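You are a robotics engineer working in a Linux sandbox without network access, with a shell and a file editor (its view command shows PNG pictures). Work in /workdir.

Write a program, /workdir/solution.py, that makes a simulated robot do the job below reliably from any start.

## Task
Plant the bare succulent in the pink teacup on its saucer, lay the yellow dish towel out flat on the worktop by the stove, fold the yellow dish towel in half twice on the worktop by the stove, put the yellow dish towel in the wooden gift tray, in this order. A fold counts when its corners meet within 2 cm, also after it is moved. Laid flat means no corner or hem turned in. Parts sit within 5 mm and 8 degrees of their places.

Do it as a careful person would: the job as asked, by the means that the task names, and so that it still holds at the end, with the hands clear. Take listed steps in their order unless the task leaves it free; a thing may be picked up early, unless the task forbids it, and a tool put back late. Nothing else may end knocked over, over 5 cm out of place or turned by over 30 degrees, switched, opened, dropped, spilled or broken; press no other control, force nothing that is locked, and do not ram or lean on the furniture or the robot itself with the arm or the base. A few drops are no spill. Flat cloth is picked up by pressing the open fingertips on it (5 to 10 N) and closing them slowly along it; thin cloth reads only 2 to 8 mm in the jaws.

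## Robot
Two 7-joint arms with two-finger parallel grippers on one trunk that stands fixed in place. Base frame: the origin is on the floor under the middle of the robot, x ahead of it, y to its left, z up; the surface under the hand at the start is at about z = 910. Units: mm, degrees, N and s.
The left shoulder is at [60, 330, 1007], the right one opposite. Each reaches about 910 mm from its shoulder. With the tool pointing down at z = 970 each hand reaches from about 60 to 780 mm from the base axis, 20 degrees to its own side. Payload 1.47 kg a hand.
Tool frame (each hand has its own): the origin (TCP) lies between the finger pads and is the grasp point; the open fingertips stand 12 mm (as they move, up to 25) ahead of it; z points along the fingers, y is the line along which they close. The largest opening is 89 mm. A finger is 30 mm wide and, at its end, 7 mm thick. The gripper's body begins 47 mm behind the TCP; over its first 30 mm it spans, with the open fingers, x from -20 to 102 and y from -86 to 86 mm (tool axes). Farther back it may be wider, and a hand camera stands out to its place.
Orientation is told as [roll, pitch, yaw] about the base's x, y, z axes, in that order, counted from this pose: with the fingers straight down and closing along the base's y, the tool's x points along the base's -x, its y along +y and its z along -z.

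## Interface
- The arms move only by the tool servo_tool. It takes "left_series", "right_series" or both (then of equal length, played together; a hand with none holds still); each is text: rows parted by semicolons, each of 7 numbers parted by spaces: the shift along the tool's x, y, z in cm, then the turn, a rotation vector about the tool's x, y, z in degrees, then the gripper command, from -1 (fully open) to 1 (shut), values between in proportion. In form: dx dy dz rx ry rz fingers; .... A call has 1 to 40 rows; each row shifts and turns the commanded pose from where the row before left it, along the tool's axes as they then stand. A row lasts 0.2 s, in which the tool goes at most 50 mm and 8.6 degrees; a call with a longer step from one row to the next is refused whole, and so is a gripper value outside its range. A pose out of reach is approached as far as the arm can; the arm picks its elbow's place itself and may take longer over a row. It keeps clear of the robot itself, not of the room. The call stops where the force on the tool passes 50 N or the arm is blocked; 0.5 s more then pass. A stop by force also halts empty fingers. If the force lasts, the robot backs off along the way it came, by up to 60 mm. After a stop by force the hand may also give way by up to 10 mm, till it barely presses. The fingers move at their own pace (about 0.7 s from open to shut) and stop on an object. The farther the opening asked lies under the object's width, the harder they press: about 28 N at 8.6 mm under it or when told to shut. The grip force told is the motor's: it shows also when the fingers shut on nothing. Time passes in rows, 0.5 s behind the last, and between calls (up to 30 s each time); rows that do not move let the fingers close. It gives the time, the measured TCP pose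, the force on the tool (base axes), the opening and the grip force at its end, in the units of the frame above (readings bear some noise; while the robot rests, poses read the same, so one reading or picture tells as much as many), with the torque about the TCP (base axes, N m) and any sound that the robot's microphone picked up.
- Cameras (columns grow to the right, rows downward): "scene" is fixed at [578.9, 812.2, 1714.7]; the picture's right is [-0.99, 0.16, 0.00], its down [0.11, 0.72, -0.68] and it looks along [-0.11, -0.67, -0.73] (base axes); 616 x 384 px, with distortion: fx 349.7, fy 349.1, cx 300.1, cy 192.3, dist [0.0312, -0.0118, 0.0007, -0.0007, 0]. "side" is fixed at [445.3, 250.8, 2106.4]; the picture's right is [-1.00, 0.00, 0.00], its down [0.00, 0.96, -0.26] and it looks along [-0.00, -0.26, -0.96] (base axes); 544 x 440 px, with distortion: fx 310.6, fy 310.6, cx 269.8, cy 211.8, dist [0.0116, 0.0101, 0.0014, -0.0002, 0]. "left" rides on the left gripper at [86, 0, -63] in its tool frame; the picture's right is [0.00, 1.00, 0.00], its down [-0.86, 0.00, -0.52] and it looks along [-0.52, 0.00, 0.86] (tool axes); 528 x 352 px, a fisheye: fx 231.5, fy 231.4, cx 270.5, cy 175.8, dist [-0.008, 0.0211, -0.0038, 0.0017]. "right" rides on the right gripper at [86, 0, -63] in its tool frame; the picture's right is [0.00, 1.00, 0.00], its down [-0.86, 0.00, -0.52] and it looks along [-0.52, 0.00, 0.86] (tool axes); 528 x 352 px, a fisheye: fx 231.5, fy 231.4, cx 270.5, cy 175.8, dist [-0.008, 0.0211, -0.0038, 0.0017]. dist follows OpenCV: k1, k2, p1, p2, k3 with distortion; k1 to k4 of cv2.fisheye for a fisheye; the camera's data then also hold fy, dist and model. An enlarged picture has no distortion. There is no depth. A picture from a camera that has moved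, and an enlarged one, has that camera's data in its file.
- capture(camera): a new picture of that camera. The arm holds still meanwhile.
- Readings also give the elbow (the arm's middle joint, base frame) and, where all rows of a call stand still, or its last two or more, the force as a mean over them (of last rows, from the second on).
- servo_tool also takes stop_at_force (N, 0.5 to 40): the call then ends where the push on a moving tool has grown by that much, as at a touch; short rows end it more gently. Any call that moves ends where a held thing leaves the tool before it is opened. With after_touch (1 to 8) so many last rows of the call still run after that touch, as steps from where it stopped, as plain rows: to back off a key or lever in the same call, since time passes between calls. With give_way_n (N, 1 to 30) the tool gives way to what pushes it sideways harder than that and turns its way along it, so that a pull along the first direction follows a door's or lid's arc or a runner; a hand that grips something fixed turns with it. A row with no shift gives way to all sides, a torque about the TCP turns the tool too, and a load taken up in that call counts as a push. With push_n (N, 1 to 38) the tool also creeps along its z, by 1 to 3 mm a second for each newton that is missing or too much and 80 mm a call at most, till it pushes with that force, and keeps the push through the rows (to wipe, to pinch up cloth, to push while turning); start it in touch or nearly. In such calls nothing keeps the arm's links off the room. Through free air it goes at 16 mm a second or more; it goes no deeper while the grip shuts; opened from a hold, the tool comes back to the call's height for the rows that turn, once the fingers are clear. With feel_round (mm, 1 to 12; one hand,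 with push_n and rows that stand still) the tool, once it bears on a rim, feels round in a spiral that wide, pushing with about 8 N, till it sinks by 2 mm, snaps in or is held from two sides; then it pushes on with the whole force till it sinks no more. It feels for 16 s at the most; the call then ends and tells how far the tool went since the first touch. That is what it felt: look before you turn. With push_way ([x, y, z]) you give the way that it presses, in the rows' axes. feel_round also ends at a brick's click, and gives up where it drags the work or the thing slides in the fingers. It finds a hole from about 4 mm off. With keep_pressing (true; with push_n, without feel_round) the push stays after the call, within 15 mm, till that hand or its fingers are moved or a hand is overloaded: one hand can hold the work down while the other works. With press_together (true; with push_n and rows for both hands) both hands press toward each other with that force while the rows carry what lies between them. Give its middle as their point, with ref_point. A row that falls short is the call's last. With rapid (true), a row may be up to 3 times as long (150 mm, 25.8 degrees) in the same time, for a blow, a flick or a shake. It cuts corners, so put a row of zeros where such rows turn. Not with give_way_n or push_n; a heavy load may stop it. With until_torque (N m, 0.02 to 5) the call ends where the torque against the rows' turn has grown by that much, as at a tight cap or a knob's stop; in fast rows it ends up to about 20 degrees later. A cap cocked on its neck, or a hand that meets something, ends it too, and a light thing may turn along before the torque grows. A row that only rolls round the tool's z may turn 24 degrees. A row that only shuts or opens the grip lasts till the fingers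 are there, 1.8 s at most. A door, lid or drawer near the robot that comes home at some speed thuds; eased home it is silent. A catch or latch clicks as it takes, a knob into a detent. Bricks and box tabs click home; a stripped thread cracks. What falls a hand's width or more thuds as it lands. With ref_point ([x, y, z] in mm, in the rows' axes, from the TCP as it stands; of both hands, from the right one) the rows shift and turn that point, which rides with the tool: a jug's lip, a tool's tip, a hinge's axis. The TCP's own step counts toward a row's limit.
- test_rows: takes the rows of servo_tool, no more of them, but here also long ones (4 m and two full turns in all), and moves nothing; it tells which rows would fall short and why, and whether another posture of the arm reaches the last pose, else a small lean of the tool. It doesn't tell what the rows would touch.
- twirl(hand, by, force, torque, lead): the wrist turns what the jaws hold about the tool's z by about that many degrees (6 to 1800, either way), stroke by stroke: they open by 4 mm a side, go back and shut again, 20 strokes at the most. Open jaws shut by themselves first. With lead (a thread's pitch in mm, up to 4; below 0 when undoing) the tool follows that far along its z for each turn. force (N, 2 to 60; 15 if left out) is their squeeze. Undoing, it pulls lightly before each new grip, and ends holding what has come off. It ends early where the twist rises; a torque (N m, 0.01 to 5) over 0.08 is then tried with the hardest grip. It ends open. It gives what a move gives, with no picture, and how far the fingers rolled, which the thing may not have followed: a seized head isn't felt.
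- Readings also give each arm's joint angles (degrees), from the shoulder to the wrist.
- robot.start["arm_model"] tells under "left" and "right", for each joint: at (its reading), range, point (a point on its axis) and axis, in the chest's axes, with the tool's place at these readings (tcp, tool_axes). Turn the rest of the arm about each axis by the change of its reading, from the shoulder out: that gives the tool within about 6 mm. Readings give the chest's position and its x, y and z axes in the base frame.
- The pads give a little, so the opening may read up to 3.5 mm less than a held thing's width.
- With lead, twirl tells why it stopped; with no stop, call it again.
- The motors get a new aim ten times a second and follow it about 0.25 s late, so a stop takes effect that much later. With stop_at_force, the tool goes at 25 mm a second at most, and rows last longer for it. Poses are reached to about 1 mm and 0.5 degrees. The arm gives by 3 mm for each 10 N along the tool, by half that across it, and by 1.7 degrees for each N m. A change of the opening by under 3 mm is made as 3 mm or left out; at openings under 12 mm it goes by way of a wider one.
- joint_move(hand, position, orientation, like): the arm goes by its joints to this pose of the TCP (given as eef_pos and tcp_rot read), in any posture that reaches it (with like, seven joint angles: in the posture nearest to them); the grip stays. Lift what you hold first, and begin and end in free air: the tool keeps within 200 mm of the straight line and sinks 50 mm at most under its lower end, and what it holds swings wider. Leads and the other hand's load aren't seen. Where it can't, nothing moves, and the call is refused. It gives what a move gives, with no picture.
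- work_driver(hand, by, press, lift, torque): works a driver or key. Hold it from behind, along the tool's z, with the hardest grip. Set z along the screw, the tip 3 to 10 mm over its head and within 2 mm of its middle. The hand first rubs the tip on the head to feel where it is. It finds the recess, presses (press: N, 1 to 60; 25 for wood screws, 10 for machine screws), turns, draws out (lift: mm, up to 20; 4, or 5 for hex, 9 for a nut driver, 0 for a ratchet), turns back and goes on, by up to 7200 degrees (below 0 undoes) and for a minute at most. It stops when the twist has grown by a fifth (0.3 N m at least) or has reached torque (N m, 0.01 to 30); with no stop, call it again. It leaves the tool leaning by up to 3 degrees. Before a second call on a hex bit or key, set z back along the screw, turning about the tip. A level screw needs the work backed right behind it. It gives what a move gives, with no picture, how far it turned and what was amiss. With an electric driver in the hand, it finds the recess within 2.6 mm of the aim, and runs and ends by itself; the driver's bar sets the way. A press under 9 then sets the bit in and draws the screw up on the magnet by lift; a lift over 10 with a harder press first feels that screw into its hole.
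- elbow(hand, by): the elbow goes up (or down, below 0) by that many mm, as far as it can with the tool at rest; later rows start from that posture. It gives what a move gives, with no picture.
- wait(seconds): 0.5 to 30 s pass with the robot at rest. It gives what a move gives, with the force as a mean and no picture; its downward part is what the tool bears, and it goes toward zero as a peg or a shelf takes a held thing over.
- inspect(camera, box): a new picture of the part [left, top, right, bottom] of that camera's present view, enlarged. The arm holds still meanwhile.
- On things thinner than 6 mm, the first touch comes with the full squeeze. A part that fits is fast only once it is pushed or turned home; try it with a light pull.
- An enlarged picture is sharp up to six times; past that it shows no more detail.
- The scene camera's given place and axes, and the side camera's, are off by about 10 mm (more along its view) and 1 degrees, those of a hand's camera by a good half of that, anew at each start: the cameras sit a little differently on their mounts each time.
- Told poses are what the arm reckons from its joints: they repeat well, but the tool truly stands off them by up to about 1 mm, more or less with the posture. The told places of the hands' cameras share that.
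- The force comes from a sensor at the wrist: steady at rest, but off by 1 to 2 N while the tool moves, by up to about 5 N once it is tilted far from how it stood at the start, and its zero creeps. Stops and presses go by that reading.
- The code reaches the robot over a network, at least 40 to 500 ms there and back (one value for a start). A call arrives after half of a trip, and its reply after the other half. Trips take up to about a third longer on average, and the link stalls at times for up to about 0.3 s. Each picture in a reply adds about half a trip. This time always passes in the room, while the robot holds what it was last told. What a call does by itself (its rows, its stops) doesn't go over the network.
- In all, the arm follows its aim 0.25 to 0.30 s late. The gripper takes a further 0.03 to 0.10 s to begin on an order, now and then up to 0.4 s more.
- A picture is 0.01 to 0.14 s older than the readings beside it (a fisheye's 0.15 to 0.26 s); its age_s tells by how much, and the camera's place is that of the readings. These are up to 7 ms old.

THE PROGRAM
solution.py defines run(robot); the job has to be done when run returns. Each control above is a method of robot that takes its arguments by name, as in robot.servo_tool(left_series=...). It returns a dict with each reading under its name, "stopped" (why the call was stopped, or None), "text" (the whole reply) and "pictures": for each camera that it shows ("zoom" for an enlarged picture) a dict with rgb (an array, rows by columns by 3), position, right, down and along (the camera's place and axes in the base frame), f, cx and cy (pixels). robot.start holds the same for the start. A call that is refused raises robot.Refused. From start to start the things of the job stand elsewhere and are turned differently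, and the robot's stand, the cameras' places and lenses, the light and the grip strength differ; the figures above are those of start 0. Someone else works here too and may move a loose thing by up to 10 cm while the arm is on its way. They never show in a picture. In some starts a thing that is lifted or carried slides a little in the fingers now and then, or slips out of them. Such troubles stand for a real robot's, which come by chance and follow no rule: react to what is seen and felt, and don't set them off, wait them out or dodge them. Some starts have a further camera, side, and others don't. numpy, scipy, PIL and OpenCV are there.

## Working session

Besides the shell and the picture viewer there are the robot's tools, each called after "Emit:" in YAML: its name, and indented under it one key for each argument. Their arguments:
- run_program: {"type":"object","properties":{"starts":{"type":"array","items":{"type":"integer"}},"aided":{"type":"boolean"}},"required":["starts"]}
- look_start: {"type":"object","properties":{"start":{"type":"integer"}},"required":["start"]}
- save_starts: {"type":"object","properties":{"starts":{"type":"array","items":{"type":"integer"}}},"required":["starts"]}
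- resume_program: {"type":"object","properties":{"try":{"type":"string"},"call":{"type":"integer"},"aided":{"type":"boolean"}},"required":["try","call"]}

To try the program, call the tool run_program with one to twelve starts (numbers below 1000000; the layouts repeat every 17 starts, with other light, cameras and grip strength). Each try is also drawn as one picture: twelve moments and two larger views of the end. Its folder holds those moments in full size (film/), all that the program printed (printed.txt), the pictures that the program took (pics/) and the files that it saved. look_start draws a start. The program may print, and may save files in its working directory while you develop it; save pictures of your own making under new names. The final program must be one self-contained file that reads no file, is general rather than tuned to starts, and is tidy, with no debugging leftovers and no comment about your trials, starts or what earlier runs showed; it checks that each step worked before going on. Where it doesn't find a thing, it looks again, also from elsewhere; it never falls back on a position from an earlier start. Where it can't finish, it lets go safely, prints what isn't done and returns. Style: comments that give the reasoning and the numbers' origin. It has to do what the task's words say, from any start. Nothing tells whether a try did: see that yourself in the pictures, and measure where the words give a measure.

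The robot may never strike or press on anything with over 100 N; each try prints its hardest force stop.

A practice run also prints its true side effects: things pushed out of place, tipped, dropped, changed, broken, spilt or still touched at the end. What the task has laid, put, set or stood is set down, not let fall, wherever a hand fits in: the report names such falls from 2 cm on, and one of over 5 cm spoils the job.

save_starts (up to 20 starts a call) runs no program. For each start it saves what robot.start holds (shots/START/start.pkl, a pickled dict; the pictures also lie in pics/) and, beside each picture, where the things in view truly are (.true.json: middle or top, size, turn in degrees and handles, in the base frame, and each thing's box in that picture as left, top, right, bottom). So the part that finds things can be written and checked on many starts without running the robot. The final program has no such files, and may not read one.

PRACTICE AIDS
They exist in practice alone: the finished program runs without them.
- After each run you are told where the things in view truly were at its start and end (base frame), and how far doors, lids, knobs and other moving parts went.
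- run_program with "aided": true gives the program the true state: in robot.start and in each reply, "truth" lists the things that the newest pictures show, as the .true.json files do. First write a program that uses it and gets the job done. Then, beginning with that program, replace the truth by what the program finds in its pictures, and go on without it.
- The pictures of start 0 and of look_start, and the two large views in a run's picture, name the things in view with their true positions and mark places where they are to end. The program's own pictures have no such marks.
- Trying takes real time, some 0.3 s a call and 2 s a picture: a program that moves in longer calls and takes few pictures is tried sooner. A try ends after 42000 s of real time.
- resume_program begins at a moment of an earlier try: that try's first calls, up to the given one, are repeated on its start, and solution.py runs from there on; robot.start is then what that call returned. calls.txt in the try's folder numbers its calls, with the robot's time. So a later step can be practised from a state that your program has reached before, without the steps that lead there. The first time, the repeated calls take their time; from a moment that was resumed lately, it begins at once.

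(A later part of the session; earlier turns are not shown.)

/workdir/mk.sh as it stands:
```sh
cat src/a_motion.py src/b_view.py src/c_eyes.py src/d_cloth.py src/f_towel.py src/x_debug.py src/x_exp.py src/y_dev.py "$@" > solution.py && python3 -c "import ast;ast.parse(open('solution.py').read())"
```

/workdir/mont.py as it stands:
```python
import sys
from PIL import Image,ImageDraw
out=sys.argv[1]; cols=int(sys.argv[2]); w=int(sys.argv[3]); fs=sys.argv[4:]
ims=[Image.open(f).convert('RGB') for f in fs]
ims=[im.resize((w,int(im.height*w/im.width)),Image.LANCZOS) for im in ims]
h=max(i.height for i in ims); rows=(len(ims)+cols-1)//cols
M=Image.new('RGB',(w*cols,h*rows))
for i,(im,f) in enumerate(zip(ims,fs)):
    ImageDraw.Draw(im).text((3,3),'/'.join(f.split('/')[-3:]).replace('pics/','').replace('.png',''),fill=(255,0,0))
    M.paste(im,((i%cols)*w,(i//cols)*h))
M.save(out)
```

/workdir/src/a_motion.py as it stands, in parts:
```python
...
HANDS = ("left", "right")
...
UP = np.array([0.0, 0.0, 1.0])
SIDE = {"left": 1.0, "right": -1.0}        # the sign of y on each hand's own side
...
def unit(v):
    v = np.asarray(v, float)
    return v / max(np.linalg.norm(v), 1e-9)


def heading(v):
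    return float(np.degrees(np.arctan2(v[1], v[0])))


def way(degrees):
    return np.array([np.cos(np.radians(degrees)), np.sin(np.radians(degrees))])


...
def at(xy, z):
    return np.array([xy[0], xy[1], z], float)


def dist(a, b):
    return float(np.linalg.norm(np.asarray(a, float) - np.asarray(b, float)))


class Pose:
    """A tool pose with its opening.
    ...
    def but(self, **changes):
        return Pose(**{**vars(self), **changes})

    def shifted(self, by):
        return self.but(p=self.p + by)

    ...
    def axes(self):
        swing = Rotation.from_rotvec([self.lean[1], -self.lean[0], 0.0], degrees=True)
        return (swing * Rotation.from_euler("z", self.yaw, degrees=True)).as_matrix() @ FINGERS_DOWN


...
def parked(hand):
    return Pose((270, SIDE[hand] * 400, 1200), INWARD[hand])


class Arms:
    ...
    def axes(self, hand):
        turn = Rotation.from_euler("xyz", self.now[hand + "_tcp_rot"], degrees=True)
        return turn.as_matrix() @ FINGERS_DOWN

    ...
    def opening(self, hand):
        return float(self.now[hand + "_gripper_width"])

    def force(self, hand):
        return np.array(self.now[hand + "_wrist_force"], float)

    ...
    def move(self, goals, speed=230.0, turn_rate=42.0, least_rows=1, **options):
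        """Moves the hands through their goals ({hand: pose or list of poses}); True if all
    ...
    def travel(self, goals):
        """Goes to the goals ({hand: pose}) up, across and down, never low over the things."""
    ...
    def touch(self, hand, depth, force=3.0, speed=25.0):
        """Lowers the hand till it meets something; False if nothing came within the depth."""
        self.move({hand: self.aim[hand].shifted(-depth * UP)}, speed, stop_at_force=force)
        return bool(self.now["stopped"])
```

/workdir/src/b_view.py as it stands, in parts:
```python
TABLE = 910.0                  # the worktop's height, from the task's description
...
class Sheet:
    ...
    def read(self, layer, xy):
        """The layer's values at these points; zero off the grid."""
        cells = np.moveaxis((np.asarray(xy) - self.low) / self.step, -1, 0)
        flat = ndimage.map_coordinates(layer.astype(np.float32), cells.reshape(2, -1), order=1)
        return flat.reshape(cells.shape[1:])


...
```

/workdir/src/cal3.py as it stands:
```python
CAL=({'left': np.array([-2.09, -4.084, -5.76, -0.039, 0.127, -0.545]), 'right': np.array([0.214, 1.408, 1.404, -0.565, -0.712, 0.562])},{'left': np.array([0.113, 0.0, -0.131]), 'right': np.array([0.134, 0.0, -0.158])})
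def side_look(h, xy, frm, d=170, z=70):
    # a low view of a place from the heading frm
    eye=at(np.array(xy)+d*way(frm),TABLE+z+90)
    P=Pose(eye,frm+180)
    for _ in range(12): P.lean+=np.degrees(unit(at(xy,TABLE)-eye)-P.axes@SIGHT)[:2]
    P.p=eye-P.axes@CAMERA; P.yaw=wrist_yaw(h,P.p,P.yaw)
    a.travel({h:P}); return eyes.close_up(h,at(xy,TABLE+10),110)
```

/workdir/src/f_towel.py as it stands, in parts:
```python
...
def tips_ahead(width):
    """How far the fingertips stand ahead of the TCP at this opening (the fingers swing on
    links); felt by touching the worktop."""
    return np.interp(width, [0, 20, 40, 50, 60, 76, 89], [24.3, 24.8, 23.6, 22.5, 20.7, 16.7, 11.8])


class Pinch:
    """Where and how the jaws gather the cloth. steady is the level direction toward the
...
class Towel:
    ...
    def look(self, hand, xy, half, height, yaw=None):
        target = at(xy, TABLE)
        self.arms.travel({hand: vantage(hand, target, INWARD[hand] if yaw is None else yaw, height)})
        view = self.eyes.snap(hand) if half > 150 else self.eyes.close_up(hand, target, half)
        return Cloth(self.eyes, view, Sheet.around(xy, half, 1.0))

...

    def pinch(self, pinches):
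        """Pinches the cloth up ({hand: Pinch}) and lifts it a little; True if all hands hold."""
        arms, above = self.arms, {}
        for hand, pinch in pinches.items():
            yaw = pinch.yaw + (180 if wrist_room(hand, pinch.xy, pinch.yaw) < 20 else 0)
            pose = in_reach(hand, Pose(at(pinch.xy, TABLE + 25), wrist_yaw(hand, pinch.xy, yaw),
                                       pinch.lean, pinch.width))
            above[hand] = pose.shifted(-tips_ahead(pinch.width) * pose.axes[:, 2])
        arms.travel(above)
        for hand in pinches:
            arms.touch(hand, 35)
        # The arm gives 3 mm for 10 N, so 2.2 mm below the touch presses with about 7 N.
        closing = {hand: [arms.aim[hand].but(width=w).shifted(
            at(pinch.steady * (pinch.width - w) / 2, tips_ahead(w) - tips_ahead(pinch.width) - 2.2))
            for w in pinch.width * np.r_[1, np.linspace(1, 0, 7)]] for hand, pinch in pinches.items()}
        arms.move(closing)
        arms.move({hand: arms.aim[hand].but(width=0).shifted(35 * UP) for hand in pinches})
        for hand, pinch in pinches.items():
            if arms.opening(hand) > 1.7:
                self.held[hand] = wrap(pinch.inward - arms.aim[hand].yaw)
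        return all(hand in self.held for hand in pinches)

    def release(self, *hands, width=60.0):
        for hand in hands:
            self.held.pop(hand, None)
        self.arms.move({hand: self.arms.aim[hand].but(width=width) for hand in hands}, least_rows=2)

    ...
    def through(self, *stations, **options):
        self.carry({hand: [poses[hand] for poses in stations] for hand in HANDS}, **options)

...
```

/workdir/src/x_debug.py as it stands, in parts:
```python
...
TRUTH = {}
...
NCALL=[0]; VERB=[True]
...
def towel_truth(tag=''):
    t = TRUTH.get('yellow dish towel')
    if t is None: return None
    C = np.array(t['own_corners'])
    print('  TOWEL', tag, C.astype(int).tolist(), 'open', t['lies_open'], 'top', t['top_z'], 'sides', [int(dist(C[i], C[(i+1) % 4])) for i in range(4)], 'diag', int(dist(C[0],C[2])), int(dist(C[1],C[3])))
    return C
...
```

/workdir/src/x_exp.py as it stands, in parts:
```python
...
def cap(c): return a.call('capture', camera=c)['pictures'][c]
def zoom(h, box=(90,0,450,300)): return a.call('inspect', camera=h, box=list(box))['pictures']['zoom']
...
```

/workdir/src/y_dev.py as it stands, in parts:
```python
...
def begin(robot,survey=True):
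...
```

View /workdir/v/m.png

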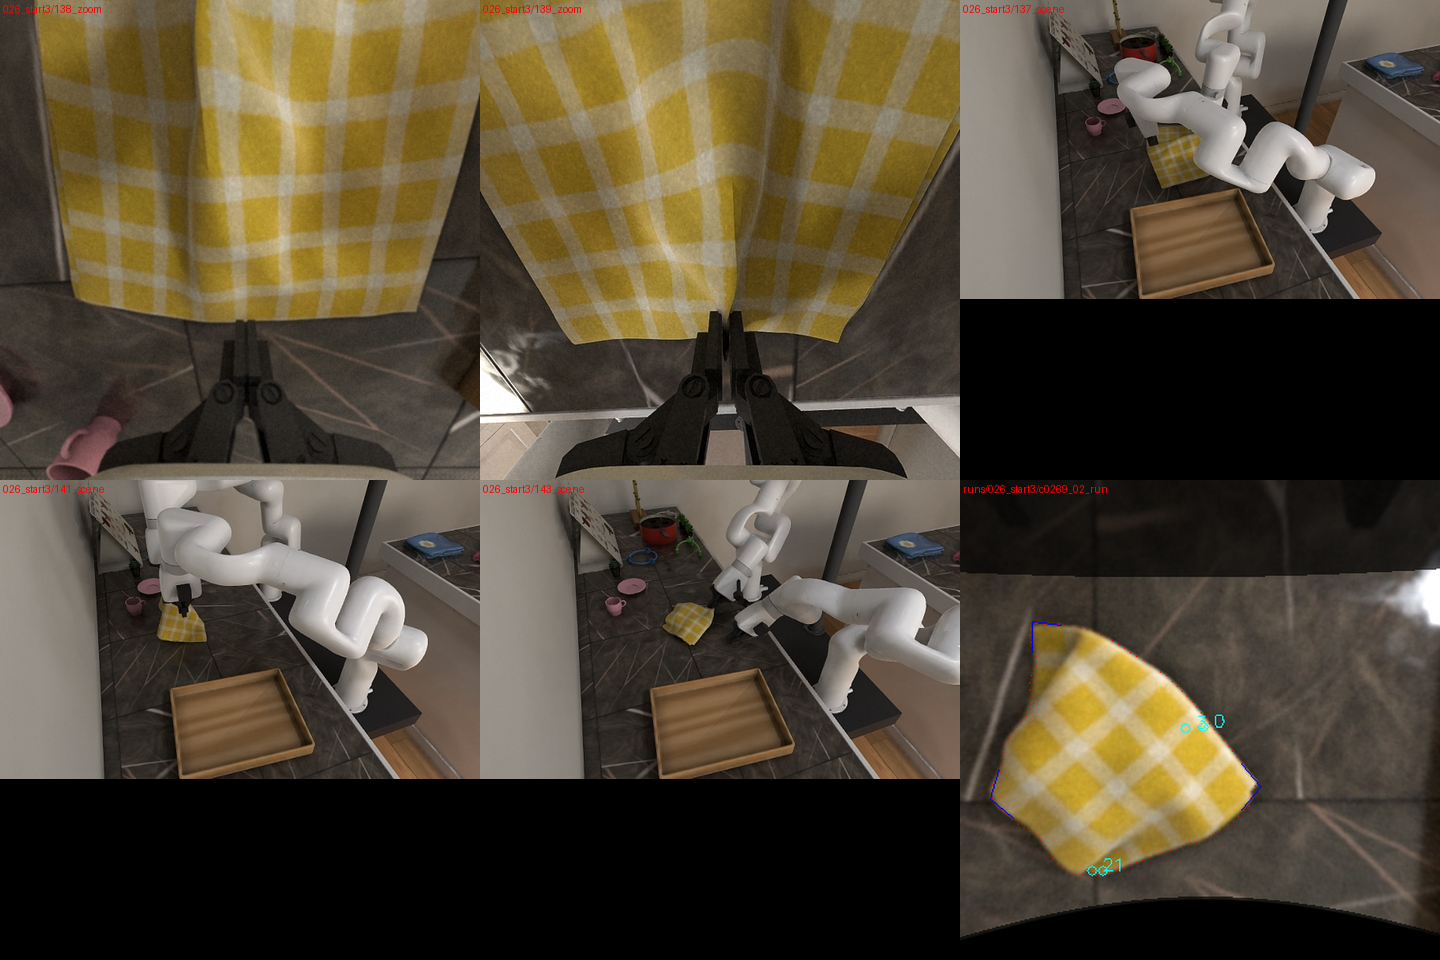

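```bash
cd /workdir && cat > src/e17.py <<'E'
def laydown(half,end_mid,span,yaws,apart=10,lean=45):
    d=way(180)
    def st(c,z,l=0): return {h:Pose(at(c+SIDE[h]*span/2*way(90),TABLE+z),yaws[h],-l*d-SIDE[h]*way(90)*apart,0) for h in HANDS}
    start=end_mid-d*(half+60)
    tw.through(st(start,half+45),speed=150); cap('scene'); towel_truth('top')
    tw.through(st(start+d*40,half+5,lean*.2),st(end_mid-d*50,55,lean),st(end_mid,30,lean),speed=120); cap('scene'); towel_truth('down'); print('#',NCALL[0])
    tw.release(*HANDS,width=26)
    a.move({h:a.aim[h].shifted(at(d*45,30)) for h in HANDS},speed=100)
    a.move({h:a.aim[h].shifted(at(d*0,100)) for h in HANDS})
    a.travel({h:parked(h) for h in HANDS})
def run(robot):
    begin(robot,False); VERB[0]=True
    c=tw.look('left',(420,tw.middle),250,350,180); C=towel_truth()[:,:2]
    m=C.mean(0); v=unit(C[0]+C[3]-C[1]-C[2]); n=np.array([v[1],-v[0]]); M=c.sheet.xy[c.mask]-m; s=M[abs(M@v)<30]@n
    a.travel({'left':parked('left')})
    H=m+n*((C-m).dot(n).min()-15); Cc=m+n*(s.min()+15)
    tw.pinch({'right':Pinch(Cc,heading(-n),70,heading(n))})
    R=a.aim['right']; a.move({'right':R.but(lean=35*way(59),p=at(Cc-14*way(59),TABLE+42))})
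    tw.pinch({'left':Pinch(H,heading(n),70,heading(-n))}); cap('scene'); towel_truth('lift'); zoom('left'); zoom('right')
    S={h:a.aim[h] for h in HANDS}; span=dist(H,Cc); mid=(H+Cc)/2; h0=heading(n)
    def st(z,s):
        hd=h0+s*(90-h0); c=mid+s*(np.array([540,30])-mid)
        ln={'left':-way(hd)*10*s,'right':35*way(59)*(1-s)+way(90)*10*s}
        return {h:S[h].but(p=at(c+SIDE[h]*span/2*way(hd),TABLE+z),lean=ln[h],yaw=S[h].yaw+hd-h0) for h in HANDS}
    tw.through(st(120,0),*[st(203,s) for s in np.linspace(0,1,7)],speed=150)
    laydown(158,np.array([340.,30]),span,{h:a.aim[h].yaw for h in HANDS})
    print('#',NCALL[0]); c=tw.look('left',(420,tw.middle),200,280,180); C=towel_truth()[:,:2]
E
cat > show.sh <<'E'
# montage of the newest run: n zooms, n scenes, n cloth pictures
r=$(ls -d runs/* | tail -1); echo $r; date
python3 mont.py v/m.png ${4:-3} ${5:-440} $(ls $r/pics/*zoom.png 2>/dev/null | tail -$1) $(ls $r/pics/*scene.png 2>/dev/null | tail -$2) $(ls $r/c*.png 2>/dev/null | tail -$3)
E
sh mk.sh src/cal3.py src/e17.py
```

```text
(no output)
```

Emit:
resume_program:
  try: "025_start3"
  call: 97
  aided: true

```text
start 3: the program ran to its end; ended at 282 s after 26 calls; force stops 0; side effects: none; picture: runs/027_start3/film.png
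truly, at the start (base frame, mm): small pink saucer middle [609.0, -307.0, 919.0], turned -119.0 degrees; pink teacup middle [682.0, -174.0, 936.0], turned 177.0 degrees; bare succulent middle [657.0, -434.0, 945.0], turned 106.0 degrees; yellow dish towel middle [588.0, -21.0, 935.0], its own corners [[465.0, 30.0, 925.0], [568.0, 74.0, 912.0], [693.0, -127.0, 911.0], [529.0, 4.0, 932.0]], 20% lying open; worktop by the stove top [510.0, 0.0, 910.0], turned -90.0 degrees; tray top [496.0, 391.0, 917.0], turned -96.0 degrees; green trellis dome middle [308.0, -550.0, 948.0], turned -90.0 degrees; blue trellis hoop middle [526.0, -550.0, 918.0], turned -90.0 degrees; wooden gift tray middle [496.0, 391.0, 930.0], turned -96.0 degrees
truly, at the end (base frame, mm): small pink saucer middle [609.0, -307.0, 919.0], turned -119.0 degrees; pink teacup middle [682.0, -174.0, 936.0], turned 177.0 degrees; bare succulent middle [657.0, -434.0, 945.0], turned 106.0 degrees; yellow dish towel middle [408.0, 32.0, 916.0], its own corners [[431.0, 152.0, 911.0], [466.0, 139.0, 915.0], [495.0, 134.0, 913.0], [492.0, 133.0, 911.0]], 27% lying open; worktop by the stove top [510.0, 0.0, 910.0], turned -90.0 degrees; tray top [496.0, 391.0, 917.0], turned -96.0 degrees; green trellis dome middle [308.0, -550.0, 948.0], turned -90.0 degrees; sweet pea seedling middle [257.0, -670.0, 951.0], turned -90.0 degrees; blue trellis hoop middle [526.0, -550.0, 918.0], turned -90.0 degrees; wooden gift tray middle [496.0, 391.0, 930.0], turned -96.0 degrees; sweet pea seedling middle [257.0, -742.0, 951.0], turned -90.0 degrees; old red saucepan middle [402.0, -675.0, 962.0], turned -90.0 degrees
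12  r:[317.9  18.  951.5] y177 l[18. 30.] F[-0.1  0.  -0.6] w5.2 g17 j7 46 el1297  
#9 t247.0 rt56  l:[516.9  21.8 951.1] y-3 l[-0.  0.] F[0.1 0.6 0. ] w70.8 g0 j7 -115 el1175  
#10 t248.8 rt13  l:[516.3  20.7 931.9] y-3 l[-0.  0.] F[-0.3 -0.4  2.3] w69.2 g1 j7 -114 el1169 stopped in row 6 (left hand): the force on the tool changed by as much as was asked; the c 
#11 t256.6 rt67  l:[516.8  20.8 937.7] y-3 l[-0.  0.] F[-0.7  0.3  4.3] w4.3 g8 j7 -115 el1171  
#12 t257.4 rt7  l:[516.8  21.6 970. ] y-3 l[-0.  0.] F[ 0.   0.5 -0.1] w4.3 g8 j7 -116 el1181  
  PINCH t239+18 #12 l [518.  21.] y-3 w70>4.3 g8 True
  TOWEL lift [[540, 128, 911], [521, -88, 913], [516, -107, 911], [531, 144, 911]] open 0.39 top 981.0 sides [216, 19, 251, 18] diag 236 232
#16 t263.1 rt50  l:[ 539.4  126.8 1112.7] y90 l[ -0. -10.] F[-0.4  0.4  0. ] w4.3 g8 j7 -47 el1250 r:[ 540.8  -66.  1113. ] y270 l[-0. 10.] F[ 0.1  0.2 -0.1] w5.2 g17 j7 -70 el1282  
#17 t264.0 rt8  l:[ 557.9  125.3 1113. ] y90 l[  0. -10.] F[-0.3 -0.1 -0.1] w4.3 g8 j7 -48 el1244 r:[ 557.4  -65.9 1112.6] y270 l[ 0. 10.] F[-0.9  0.4 -0.4] w5.2 g18 j7 -72 el1275  
  TOWEL top [[554, 143, 982], [571, 129, 982], [556, 132, 954], [543, 129, 955]] open 0.09 top 1127.0 sides [22, 31, 13, 32] diag 30 38
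#19 t267.3 rt30  l:[340.1 126.5 940.4] y90 l[ 45. -10.] F[0.3 0.  0.9] w4.3 g8 j7 14 el1224 r:[339.7 -66.9 940.2] y270 l[45. 10.] F[0.2 0.  0.2] w4.8 g17 j7 17 el1283  
  TOWEL down [[430, 151, 911], [464, 139, 915], [494, 134, 913], [491, 133, 911]] open 0.25 top 949.0 sides [36, 30, 3, 63] diag 66 27
# 20
#21 t268.8 rt12  l:[340.2 126.3 940.5] y90 l[ 45. -10.] F[-0.4 -0.1  2.7] w25.6 g0 j7 14 el1224 r:[339.9 -66.3 940.7] y270 l[45. 10.] F[0.6 0.8 1.3] w26.0 g0 j7 17 el1283  
#22 t270.1 rt9  l:[295.2 125.9 970.1] y90 l[ 45. -10.] F[-0.2 -0.1  0.1] w25.6 g0 j7 8 el1181 r:[294.4 -66.5 970.5] y270 l[45. 10.] F[ 0.3  0.1 -0.4] w26.0 g0 j7 8 el1254  
#23 t271.3 rt2  l:[ 294.9  126.  1070.2] y90 l[ 45. -10.] F[-0.2  0.2  0.2] w25.6 g0 j7 -3 el1175 r:[ 294.3  -66.8 1070.5] y270 l[45. 10.] F[ 0.  -0.2 -0.4] w26.0 g0 j7 -6 el1237  
#24 t277.5 rt9  l:[ 269.6  399.5 1200.5] y270 l[ 0. -0.] F[-0.5  0.2  0.3] w86.8 g0 j7 96 el1247 r:[ 271.  -400.2 1200.4] y90 l[0. 0.] F[0.  0.2 0. ] w88.8 g0 j7 84 el1258  
# 24
#25 t281.5 rt5  l:[ 352.7   50.6 1105.8] y180 l[15. -0.] F[-0.2  0.2 -0.1] w86.8 g0 j7 53 el1298  
  TOWEL  [[431, 152, 911], [466, 139, 915], [495, 134, 913], [492, 133, 911]] open 0.27 top 934.0 sides [37, 29, 3, 63] diag 66 26
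```

```bash
cd /workdir && sh show.sh 2 3 1; grep "SHORT\|PINCH\|^# " $(ls -d runs/* | tail -1)/printed.txt | cut -c1-200
```

```text
runs/027_start3
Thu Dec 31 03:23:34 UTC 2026
  PINCH t228+10 #7 r [325.  30.] y177 w70>5.2 g18 True
  PINCH t239+18 #12 l [518.  21.] y-3 w70>4.3 g8 True
# 20
# 24
```

View /workdir/v/m.png

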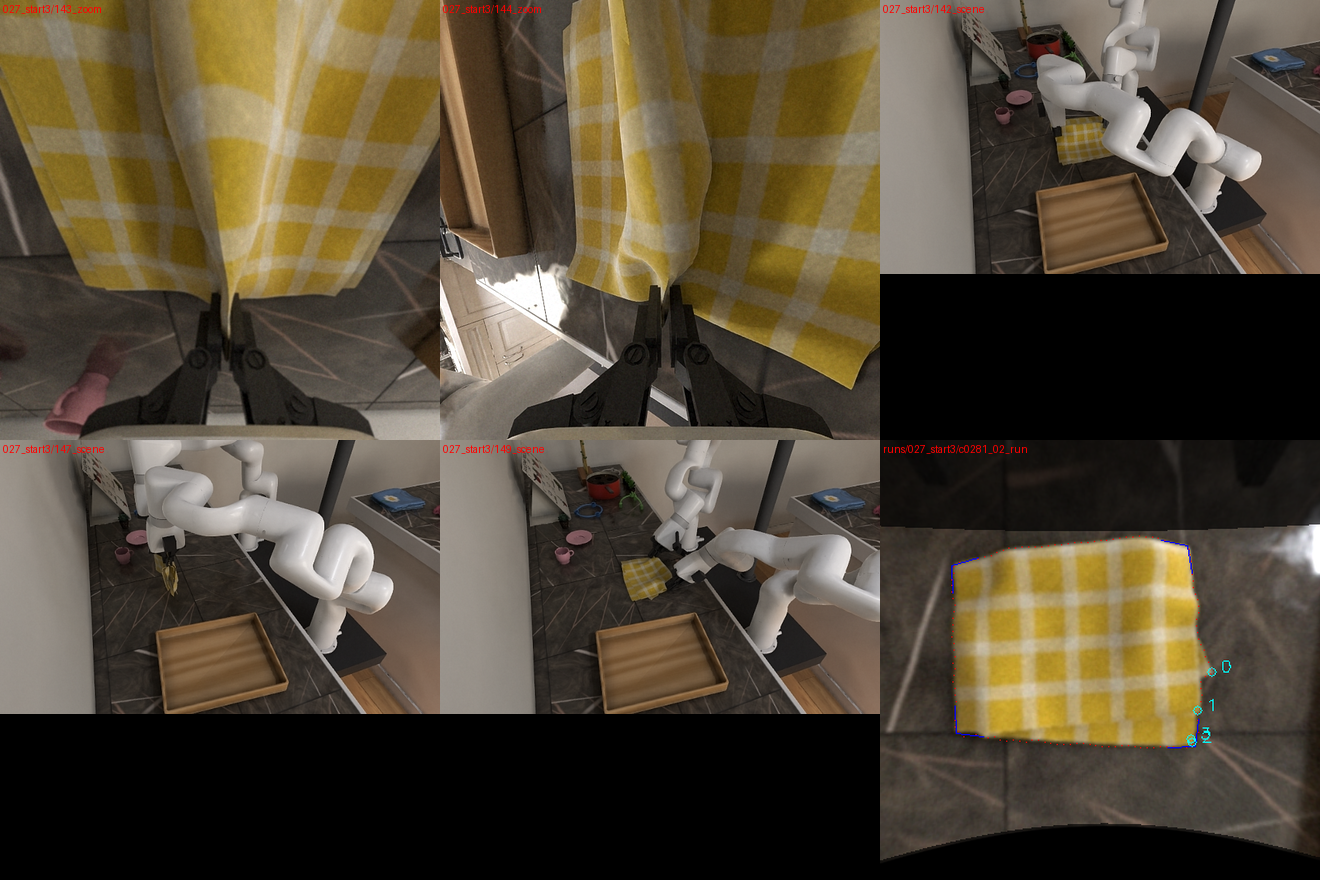

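```bash
cd /workdir && cat > src/e18.py <<'E'
def corners(tag):
    cap('scene'); C=np.array(TRUTH['yellow dish towel']['own_corners'])
    print(tag,'top',C[0,:2],C[1,:2],'bot',C[3,:2],C[2,:2],'widths',C[0,1]-C[1,1],C[3,1]-C[2,1],'F',a.force('left'),'w',a.opening('left'),'z',TRUTH['yellow dish towel']['top_z'])
def run(robot):
    begin(robot,False)
    h='left'; H=np.array([518,21.]); corners('start')
    for depth,rows in ((6,20),(2.2,20),(6,4)):
        P=Pose(at(H,TABLE+tips_ahead(70)+25),180,width=70)
        a.travel({h:P}) if a.aim[h].p[2]>1100 else a.move({h:P})
        a.touch(h,35); S=a.aim[h]
        f=lambda w:S.but(width=w).shifted(UP*(tips_ahead(w)-tips_ahead(70)-depth))
        a.move({h:[f(70)]*2}); print(a.force(h))
        a.move({h:[f(w) for w in np.linspace(70,25,rows+1)[1:]]+[f(25)]*2}); corners(f'closed {depth} {rows}')
        a.move({h:[f(w) for w in np.linspace(25,70,rows+1)[1:]]+[f(70)]*2}); corners('opened')
        a.move({h:P})
E
sh mk.sh src/cal3.py src/e18.py
```

```text
(no output)
```

Emit:
resume_program:
  try: "025_start3"
  call: 97
  aided: true

```text
start 3: the program ran to its end; ended at 289 s after 25 calls; force stops 0; side effects: none; picture: runs/028_start3/film.png
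truly, at the start (base frame, mm): small pink saucer middle [609.0, -307.0, 919.0], turned -119.0 degrees; pink teacup middle [682.0, -174.0, 936.0], turned 177.0 degrees; bare succulent middle [657.0, -434.0, 945.0], turned 106.0 degrees; yellow dish towel middle [588.0, -21.0, 935.0], its own corners [[465.0, 30.0, 925.0], [568.0, 74.0, 912.0], [693.0, -127.0, 911.0], [529.0, 4.0, 932.0]], 20% lying open; worktop by the stove top [510.0, 0.0, 910.0], turned -90.0 degrees; tray top [496.0, 391.0, 917.0], turned -96.0 degrees; green trellis dome middle [308.0, -550.0, 948.0], turned -90.0 degrees; blue trellis hoop middle [526.0, -550.0, 918.0], turned -90.0 degrees; wooden gift tray middle [496.0, 391.0, 930.0], turned -96.0 degrees
truly, at the end (base frame, mm): small pink saucer middle [609.0, -307.0, 919.0], turned -119.0 degrees; pink teacup middle [682.0, -174.0, 936.0], turned 177.0 degrees; bare succulent middle [657.0, -434.0, 945.0], turned 106.0 degrees; yellow dish towel middle [437.0, 27.0, 915.0], its own corners [[563.0, 135.0, 912.0], [547.0, -84.0, 914.0], [550.0, -94.0, 911.0], [558.0, 130.0, 911.0]], 45% lying open; worktop by the stove top [510.0, 0.0, 910.0], turned -90.0 degrees; tray top [496.0, 391.0, 917.0], turned -96.0 degrees; green trellis dome middle [308.0, -550.0, 948.0], turned -90.0 degrees; wooden gift tray middle [496.0, 391.0, 930.0], turned -96.0 degrees; sweet pea seedling middle [257.0, -670.0, 951.0], turned -90.0 degrees; blue trellis hoop middle [526.0, -550.0, 918.0], turned -90.0 degrees; sweet pea seedling middle [257.0, -742.0, 951.0], turned -90.0 degrees; old red saucepan middle [402.0, -675.0, 962.0], turned -90.0 degrees
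cy 50
start top [545. 180.] [ 527. -132.] bot [540. 173.] [ 528. -140.] widths 312.0 313.0 F [-0.2  0.3  0. ] w 88.8 z 918.0
[-1.   0.7  8.9]
closed 6 20 top [561. 153.] [ 541. -110.] bot [555. 146.] [ 543. -118.] widths 263.0 264.0 F [-1.  -0.4 15.4] w 25.6 z 931.0
opened top [555. 157.] [ 539. -107.] bot [550. 152.] [ 541. -116.] widths 264.0 268.0 F [ 0.3 -0.7  6.6] w 73.2 z 935.0
[-0.4  0.2  3.7]
closed 2.2 20 top [566. 130.] [548. -82.] bot [561. 125.] [552. -91.] widths 212.0 216.0 F [-0.2  0.2  6.1] w 23.7 z 951.0
opened top [556. 159.] [ 539. -109.] bot [551. 153.] [ 541. -118.] widths 268.0 271.0 F [0.2 0.1 7.7] w 70.8 z 935.0
[-0.8  0.6  8.3]
closed 6 4 top [568. 129.] [550. -84.] bot [562. 124.] [553. -94.] widths 213.0 218.0 F [-1.   1.2 15.2] w 23.9 z 949.0
opened top [564. 133.] [547. -83.] bot [559. 129.] [550. -93.] widths 216.0 222.0 F [-0.3  0.1  7.8] w 72.8 z 949.0
```

```bash
cd /workdir && python3 - <<'E'
s=open('src/f_towel.py').read()
s=s.replace("def pinch(self, pinches):","def pinch(self, pinches, press=2.2, steps=7, lift=35):")
s=s.replace("tips_ahead(pinch.width) - 2.2))","tips_ahead(pinch.width) - press))").replace("np.linspace(1, 0, 7)","np.linspace(1, 0, steps)").replace(".shifted(35 * UP) for hand in pinches",".shifted(lift * UP) for hand in pinches")
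open('src/f_towel.py','w').write(s)
s=open('src/e17.py').read()
i=s.index("    tw.pinch({'right'"); j=s.index("    S={h:a.aim[h]")
s=s[:i]+'''    tw.pinch({'left':Pinch(H,heading(n),70,heading(-n))},4.5,18,10); cap('scene'); towel_truth('H')
    L=a.aim['left']; a.move({'left':L.but(lean=30*way(255),p=at(H-12*way(255),TABLE+36))})
    tw.pinch({'right':Pinch(Cc+3*n,heading(-n),70,heading(n),lean=10*n)},4.5,18,10); cap('scene'); towel_truth('lift'); zoom('left'); zoom('right')
'''+s[j:]
s=s.replace("ln={'left':-way(hd)*10*s,'right':35*way(59)*(1-s)+way(90)*10*s}","ln={'right':way(hd)*10,'left':30*way(255)*(1-s)-way(90)*10*s}")
open('src/e17.py','w').write(s)
E
sh mk.sh src/cal3.py src/e17.py
```

```text
(no output)
```

Emit:
resume_program:
  try: "025_start3"
  call: 97
  aided: true

```text
start 3: the program ran to its end; ended at 283 s after 27 calls; force stops 0; side effects: none; picture: runs/029_start3/film.png
truly, at the start (base frame, mm): small pink saucer middle [609.0, -307.0, 919.0], turned -119.0 degrees; pink teacup middle [682.0, -174.0, 936.0], turned 177.0 degrees; bare succulent middle [657.0, -434.0, 945.0], turned 106.0 degrees; yellow dish towel middle [588.0, -21.0, 935.0], its own corners [[465.0, 30.0, 925.0], [568.0, 74.0, 912.0], [693.0, -127.0, 911.0], [529.0, 4.0, 932.0]], 20% lying open; worktop by the stove top [510.0, 0.0, 910.0], turned -90.0 degrees; tray top [496.0, 391.0, 917.0], turned -96.0 degrees; green trellis dome middle [308.0, -550.0, 948.0], turned -90.0 degrees; blue trellis hoop middle [526.0, -550.0, 918.0], turned -90.0 degrees; wooden gift tray middle [496.0, 391.0, 930.0], turned -96.0 degrees
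truly, at the end (base frame, mm): small pink saucer middle [609.0, -307.0, 919.0], turned -119.0 degrees; pink teacup middle [682.0, -174.0, 936.0], turned 177.0 degrees; bare succulent middle [657.0, -434.0, 945.0], turned 106.0 degrees; yellow dish towel middle [428.0, 1.0, 921.0], its own corners [[465.0, 152.0, 911.0], [460.0, 143.0, 913.0], [574.0, -50.0, 911.0], [438.0, -21.0, 911.0]], 34% lying open; worktop by the stove top [510.0, 0.0, 910.0], turned -90.0 degrees; tray top [496.0, 391.0, 917.0], turned -96.0 degrees; green trellis dome middle [308.0, -550.0, 948.0], turned -90.0 degrees; sweet pea seedling middle [257.0, -670.0, 951.0], turned -90.0 degrees; blue trellis hoop middle [526.0, -550.0, 918.0], turned -90.0 degrees; wooden gift tray middle [496.0, 391.0, 930.0], turned -96.0 degrees; sweet pea seedling middle [257.0, -742.0, 951.0], turned -90.0 degrees; old red saucepan middle [402.0, -675.0, 962.0], turned -90.0 degrees
 -29.] F[-0.6 -0.2  0.3] w14.8 g26 j7 -123 el1097  
#10 t247.9 rt20  r:[326.5  29.9 951. ] y177 l[10. -1.] F[-0.1  0.  -0.2] w68.7 g0 j7 65 el1304  
#11 t249.7 rt11  r:[327.6  30.3 932.3] y177 l[10. -0.] F[ 0.  -0.2  1.3] w68.7 g0 j7 65 el1303 stopped in row 6 (right hand): the force on the tool changed by as much as was asked; the  
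#12 t256.7 rt47  r:[328.1  31.4 938. ] y177 l[10. -0.] F[0.6 0.8 7.2] w11.6 g28 j7 65 el1304  
#13 t257.5 rt7  r:[327.1  29.4 943.1] y177 l[10. -1.] F[ 1.9  0.1 -0.2] w11.2 g26 j7 65 el1304  
  PINCH t244+13 #13 r [329.  30.] y177 w70>11.2 g26 True
  TOWEL lift [[545, 157, 912], [530, -99, 912], [524, -119, 911], [541, 150, 911]] open 0.43 top 945.0 sides [256, 20, 269, 8] diag 276 249
#17 t263.2 rt30  l:[ 539.9  125.8 1113.1] y90 l[  0. -10.] F[-0.5 -1.4  0.4] w14.0 g24 j7 -46 el1248 r:[ 539.6  -64.9 1113.7] y270 l[-0. 10.] F[-0.1  1.2 -0.3] w10.4 g26 j7 -68 el1284  
#18 t264.8 rt8  l:[ 558.2  125.8 1112.5] y90 l[ -0. -10.] F[-0.5 -1.5  0. ] w14.0 g23 j7 -48 el1242 r:[ 557.3  -65.9 1113.4] y270 l[ 0. 10.] F[-0.1  1.4 -0.9] w10.8 g26 j7 -69 el1277  
  TOWEL top [[553, 132, 951], [557, 133, 968], [579, -61, 911], [440, -21, 911]] open 0.15 top 1112.0 sides [17, 203, 144, 194] diag 198 201
#20 t268.2 rt20  l:[340.2 126.8 940.5] y90 l[ 45. -10.] F[ 0.2 -1.2  1.3] w3.2 g5 j7 14 el1221 r:[340.8 -66.1 940.9] y270 l[45. 10.] F[-0.2  1.3  0.1] w10.8 g27 j7 8 el1275  
  TOWEL down [[465, 151, 911], [458, 144, 913], [574, -50, 911], [438, -21, 911]] open 0.3 top 955.0 sides [10, 226, 139, 174] diag 228 166
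# 21
#22 t270.1 rt9  l:[340.3 126.5 940.8] y90 l[ 45. -10.] F[ 0.4 -0.5  2.6] w26.5 g0 j7 14 el1221 r:[340.3 -65.8 941.2] y270 l[45. 10.] F[-0.7  0.1  2. ] w25.6 g0 j7 8 el1275  
#23 t272.0 rt7  l:[295.6 126.7 969.6] y90 l[ 45. -10.] F[0.1 0.1 0.4] w26.5 g0 j7 8 el1178 r:[295.7 -65.3 969.7] y270 l[45. 10.] F[-0.1 -0.1 -0.5] w25.6 g0 j7 1 el1248  
#24 t273.2 rt2  l:[ 295.3  126.5 1070.2] y90 l[ 45. -10.] F[0.  0.2 0.3] w26.5 g0 j7 -3 el1173 r:[ 295.8  -65.8 1070.3] y270 l[45. 10.] F[ 0.   0.2 -0.4] w25.6 g0 j7 -13 el1232  
#25 t279.6 rt8  l:[ 269.6  400.1 1200. ] y270 l[-0.  0.] F[-0.5  0.2  0.5] w88.8 g0 j7 96 el1246 r:[ 268.8 -399.1 1200.5] y90 l[ 0. -0.] F[ 0.1  0.2 -0.4] w86.8 g0 j7 78 el1260  
# 25
#26 t282.9 rt4  l:[ 351.4   48.9 1107.2] y180 l[15. -0.] F[-0.6  0.2 -0.2] w88.8 g0 j7 54 el1298  
  TOWEL  [[465, 152, 911], [460, 143, 913], [574, -50, 911], [438, -21, 911]] open 0.34 top 954.0 sides [10, 224, 139, 175] diag 229 165
```

```bash
cd /workdir && sh show.sh 2 3 1; head -18 $(ls -d runs/* | tail -1)/printed.txt | cut -c1-200
```

```text
runs/029_start3
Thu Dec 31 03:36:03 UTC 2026
cy 50
#1 t224.1 rt5  l:[ 355.6   49.9 1175. ] y180 l[15.  0.] F[-0.6  0.3  0.2] w88.8 g0 j7 54 el1300  
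  TOWEL  [[545, 180, 912], [527, -132, 915], [528, -140, 911], [540, 173, 911]] open 0.51 top 918.0 sides [312, 9, 313, 8] diag 320 305
#3 t227.7 rt5  l:[ 269.6  400.3 1199.9] y270 l[ 0. -0.] F[-0.3 -0.3  0.1] w88.8 g0 j7 101 el1238  
#4 t235.5 rt12  l:[516.2  21.3 950.9] y-3 l[0. 0.] F[-0.8  0.1  0.2] w70.8 g0 j7 -114 el1172  
#5 t237.3 rt6  l:[515.8  21.4 931.9] y-3 l[0. 0.] F[-0.1  0.8  2.1] w69.6 g0 j7 -114 el1166 stopped in row 6 (left hand): the force on the tool changed by as much as was asked; the c 
#6 t241.9 rt28  l:[516.5  20.8 937.7] y-3 l[0. 0.] F[-1.6  1.1  9.1] w14.8 g26 j7 -114 el1168  
#7 t242.7 rt6  l:[515.6  21.2 941.8] y-3 l[-0.  0.] F[-0.2  0.3  0.1] w14.8 g25 j7 -114 el1170  
  PINCH t228+15 #7 l [518.  21.] y-3 w70>14.8 g25 True
  TOWEL H [[558, 151, 912], [541, -99, 914], [544, -113, 911], [553, 145, 911]] open 0.47 top 937.0 sides [250, 14, 258, 7] diag 264 244
#9 t244.2 rt9  l:[520.9  32.9 947.1] y-3 l[ -8. -29.] F[-0.6 -0.2  0.3] w14.8 g26 j7 -123 el1097  
#10 t247.9 rt20  r:[326.5  29.9 951. ] y177 l[10. -1.] F[-0.1  0.  -0.2] w68.7 g0 j7 65 el1304  
#11 t249.7 rt11  r:[327.6  30.3 932.3] y177 l[10. -0.] F[ 0.  -0.2  1.3] w68.7 g0 j7 65 el1303 stopped in row 6 (right hand): the force on the tool changed by as much as was asked; the  
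#12 t256.7 rt47  r:[328.1  31.4 938. ] y177 l[10. -0.] F[0.6 0.8 7.2] w11.6 g28 j7 65 el1304  
#13 t257.5 rt7  r:[327.1  29.4 943.1] y177 l[10. -1.] F[ 1.9  0.1 -0.2] w11.2 g26 j7 65 el1304  
  PINCH t244+13 #13 r [329.  30.] y177 w70>11.2 g26 True
  TOWEL lift [[545, 157, 912], [530, -99, 912], [524, -119, 911], [541, 150, 911]] open 0.43 top 945.0 sides [256, 20, 269, 8] diag 276 249
#17 t263.2 rt30  l:[ 539.9  125.8 1113.1] y90 l[  0. -10.] F[-0.5 -1.4  0.4] w14.0 g24 j7 -46 el1248 r:[ 539.6  -64.9 1113.7] y270 l[-0. 10.] F[-0.1  1.2 -0.3] w10.4 g26 j7 -68 el1284  
```

View /workdir/v/m.png

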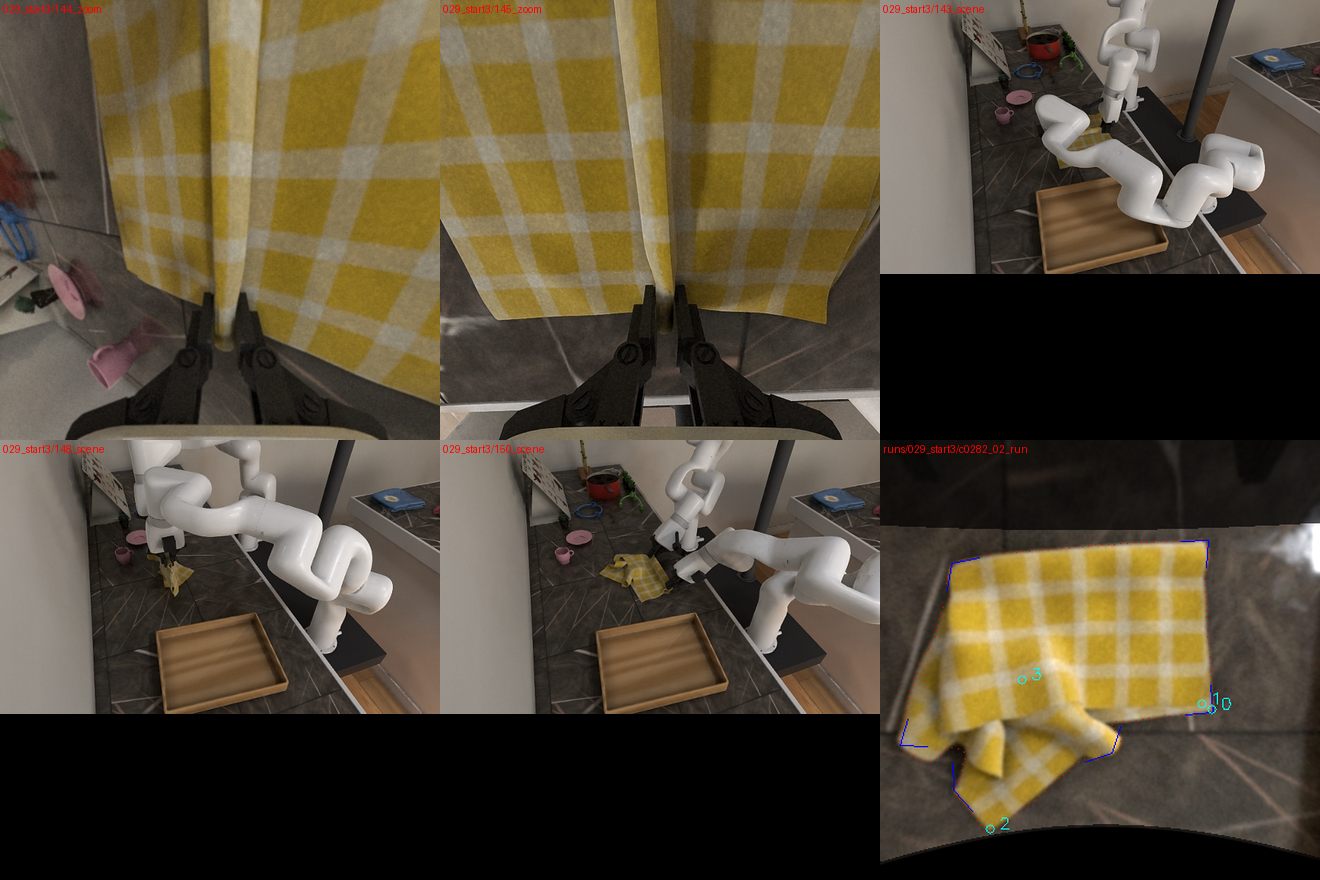

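```bash
cd /workdir && cat > src/e17.py <<'E'
def gather(poses, strokes=((88,60),(88,0)), press=4.0):
    a.travel({h:p.but(width=88).shifted(-tips_ahead(88)*p.axes[:,2]+25*UP) for h,p in poses.items()})
    for h in poses: a.touch(h,35)
    S={h:a.aim[h] for h in poses}
    f=lambda h,w,d:S[h].but(width=w).shifted(-S[h].axes[:,2]*(tips_ahead(w)-tips_ahead(88))-UP*d)
    for w0,w1 in strokes:
        ws=np.linspace(w0,w1,int((w0-w1)/5)+1)
        a.move({h:[f(h,w0,press)]+[f(h,w,press) for w in ws]+([f(h,w1,press),f(h,w1,-8),f(h,88,-8),f(h,88,-8)] if w1 else []) for h in poses})
    a.move({h:a.aim[h].but(width=0).shifted(10*UP) for h in poses})
    for h in poses: tw.held[h]=0
    print('  GATHER',[(h,a.opening(h)) for h in poses]); cap('scene'); towel_truth()
def laydown(half,end_mid,span,yaws,apart=10,lean=45):
    d=way(180)
    def st(c,z,l=0): return {h:Pose(at(c+SIDE[h]*span/2*way(90),TABLE+z),yaws[h],-l*d-SIDE[h]*way(90)*apart,0) for h in HANDS}
    start=end_mid-d*(half+60)
    tw.through(st(start,half+35),speed=150); cap('scene'); towel_truth('top')
    tw.through(st(start+d*40,half-10,lean*.2),st(end_mid-d*50,50,lean),st(end_mid,30,lean),speed=120); cap('scene'); towel_truth('down'); print('#',NCALL[0])
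    tw.release(*HANDS,width=26)
    a.move({h:a.aim[h].shifted(at(d*65,35)) for h in HANDS},speed=100)
    a.move({h:a.aim[h].shifted(at(d*0,100)) for h in HANDS})
    a.travel({h:parked(h) for h in HANDS})
def run(robot):
    begin(robot,False)
    c=tw.look('left',(420,tw.middle),250,350,180); C=towel_truth()[:,:2]
    m=C.mean(0); v=unit(C[0]+C[3]-C[1]-C[2]); n=np.array([v[1],-v[0]]); M=c.sheet.xy[c.mask]-m; s=M[abs(M@v)<30]@n
    a.travel({'left':parked('left')})
    H=m+n*((C-m).dot(n).min()-15); Cc=m+n*(s.min()+15)
    gather({'left':Pose(at(H,TABLE),heading(n))}); zoom('left')
    L=a.aim['left']; a.move({'left':L.but(lean=25*way(255),p=at(H-10*way(255),TABLE+36))})
    gather({'right':Pose(at(Cc+3*n,TABLE),heading(n)+180,10*n)}); zoom('right')
    S={h:a.aim[h] for h in HANDS}; span=dist(S['left'].p[:2]+10*way(255),S['right'].p[:2])-4; mid=(H+Cc)/2; h0=heading(n); VERB[0]=True
    def st(z,s):
        hd=h0+s*(90-h0); c=mid+s*(np.array([540,30])-mid)
        ln={'right':way(hd)*10,'left':25*way(255)*(1-s)-way(90)*10*s}
        return {h:S[h].but(p=at(c+SIDE[h]*span/2*way(hd),TABLE+z),lean=ln[h],yaw=S[h].yaw+hd-h0) for h in HANDS}
    tw.through(st(120,0),*[st(193,s) for s in np.linspace(0,1,7)],speed=150); VERB[0]=False; zoom('left')
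    laydown(158,np.array([360.,30]),span,{h:a.aim[h].yaw for h in HANDS})
    print('#',NCALL[0]); c=tw.look('left',(420,tw.middle),200,280,180); C=towel_truth()[:,:2]
E
sh mk.sh src/cal3.py src/e17.py
```

```text
(no output)
```

Emit:
resume_program:
  try: "025_start3"
  call: 97
  aided: true

```text
start 3: the program ran to its end; ended at 289 s after 30 calls; force stops 0; side effects: none; picture: runs/030_start3/film.png
truly, at the start (base frame, mm): small pink saucer middle [609.0, -307.0, 919.0], turned -119.0 degrees; pink teacup middle [682.0, -174.0, 936.0], turned 177.0 degrees; bare succulent middle [657.0, -434.0, 945.0], turned 106.0 degrees; yellow dish towel middle [588.0, -21.0, 935.0], its own corners [[465.0, 30.0, 925.0], [568.0, 74.0, 912.0], [693.0, -127.0, 911.0], [529.0, 4.0, 932.0]], 20% lying open; worktop by the stove top [510.0, 0.0, 910.0], turned -90.0 degrees; tray top [496.0, 391.0, 917.0], turned -96.0 degrees; green trellis dome middle [308.0, -550.0, 948.0], turned -90.0 degrees; blue trellis hoop middle [526.0, -550.0, 918.0], turned -90.0 degrees; wooden gift tray middle [496.0, 391.0, 930.0], turned -96.0 degrees
truly, at the end (base frame, mm): small pink saucer middle [609.0, -307.0, 919.0], turned -119.0 degrees; pink teacup middle [682.0, -174.0, 936.0], turned 177.0 degrees; bare succulent middle [657.0, -434.0, 945.0], turned 106.0 degrees; yellow dish towel middle [419.0, 40.0, 914.0], its own corners [[478.0, 152.0, 911.0], [477.0, 152.0, 919.0], [497.0, 149.0, 912.0], [494.0, 143.0, 911.0]], 28% lying open; worktop by the stove top [510.0, 0.0, 910.0], turned -90.0 degrees; tray top [496.0, 391.0, 917.0], turned -96.0 degrees; green trellis dome middle [308.0, -550.0, 948.0], turned -90.0 degrees; sweet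 pea seedling middle [257.0, -670.0, 951.0], turned -90.0 degrees; blue trellis hoop middle [526.0, -550.0, 918.0], turned -90.0 degrees; wooden gift tray middle [496.0, 391.0, 930.0], turned -96.0 degrees; sweet pea seedling middle [257.0, -742.0, 951.0], turned -90.0 degrees; old red saucepan middle [402.0, -675.0, 962.0], turned -90.0 degrees
cy 50
  TOWEL  [[545, 180, 912], [527, -132, 915], [528, -140, 911], [540, 173, 911]] open 0.51 top 918.0 sides [312, 9, 313, 8] diag 320 305
  GATHER [('left', 4.3)]
  TOWEL  [[571, 116, 911], [554, -67, 913], [557, -85, 911], [562, 123, 911]] open 0.43 top 964.0 sides [183, 18, 208, 11] diag 201 190
  GATHER [('right', 4.1)]
  TOWEL  [[561, 109, 912], [540, -77, 913], [539, -95, 911], [553, 121, 911]] open 0.37 top 962.0 sides [187, 18, 216, 14] diag 205 198
#19 t271.1 rt52  l:[ 540.4  124.7 1103.3] y90 l[ -0. -10.] F[-0.2 -0.1 -0.2] w4.3 g28 j7 -46 el1247 r:[ 541.1  -65.1 1103.6] y270 l[-0. 10.] F[ 0.  -0.2 -0.2] w4.1 g28 j7 -68 el1284  
  TOWEL top [[557, 150, 973], [606, 141, 983], [566, 144, 960], [553, 134, 960]] open 0.08 top 1122.0 sides [50, 46, 16, 21] diag 16 58
  TOWEL down [[476, 152, 911], [475, 151, 916], [495, 149, 912], [492, 143, 911]] open 0.25 top 954.0 sides [5, 20, 6, 18] diag 19 19
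# 24
# 28
  TOWEL  [[478, 152, 911], [477, 152, 919], [497, 149, 912], [494, 143, 911]] open 0.28 top 933.0 sides [8, 21, 6, 18] diag 19 20
```

```bash
cd /workdir && sh show.sh 3 2 1
```

```text
runs/030_start3
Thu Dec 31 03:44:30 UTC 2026
```

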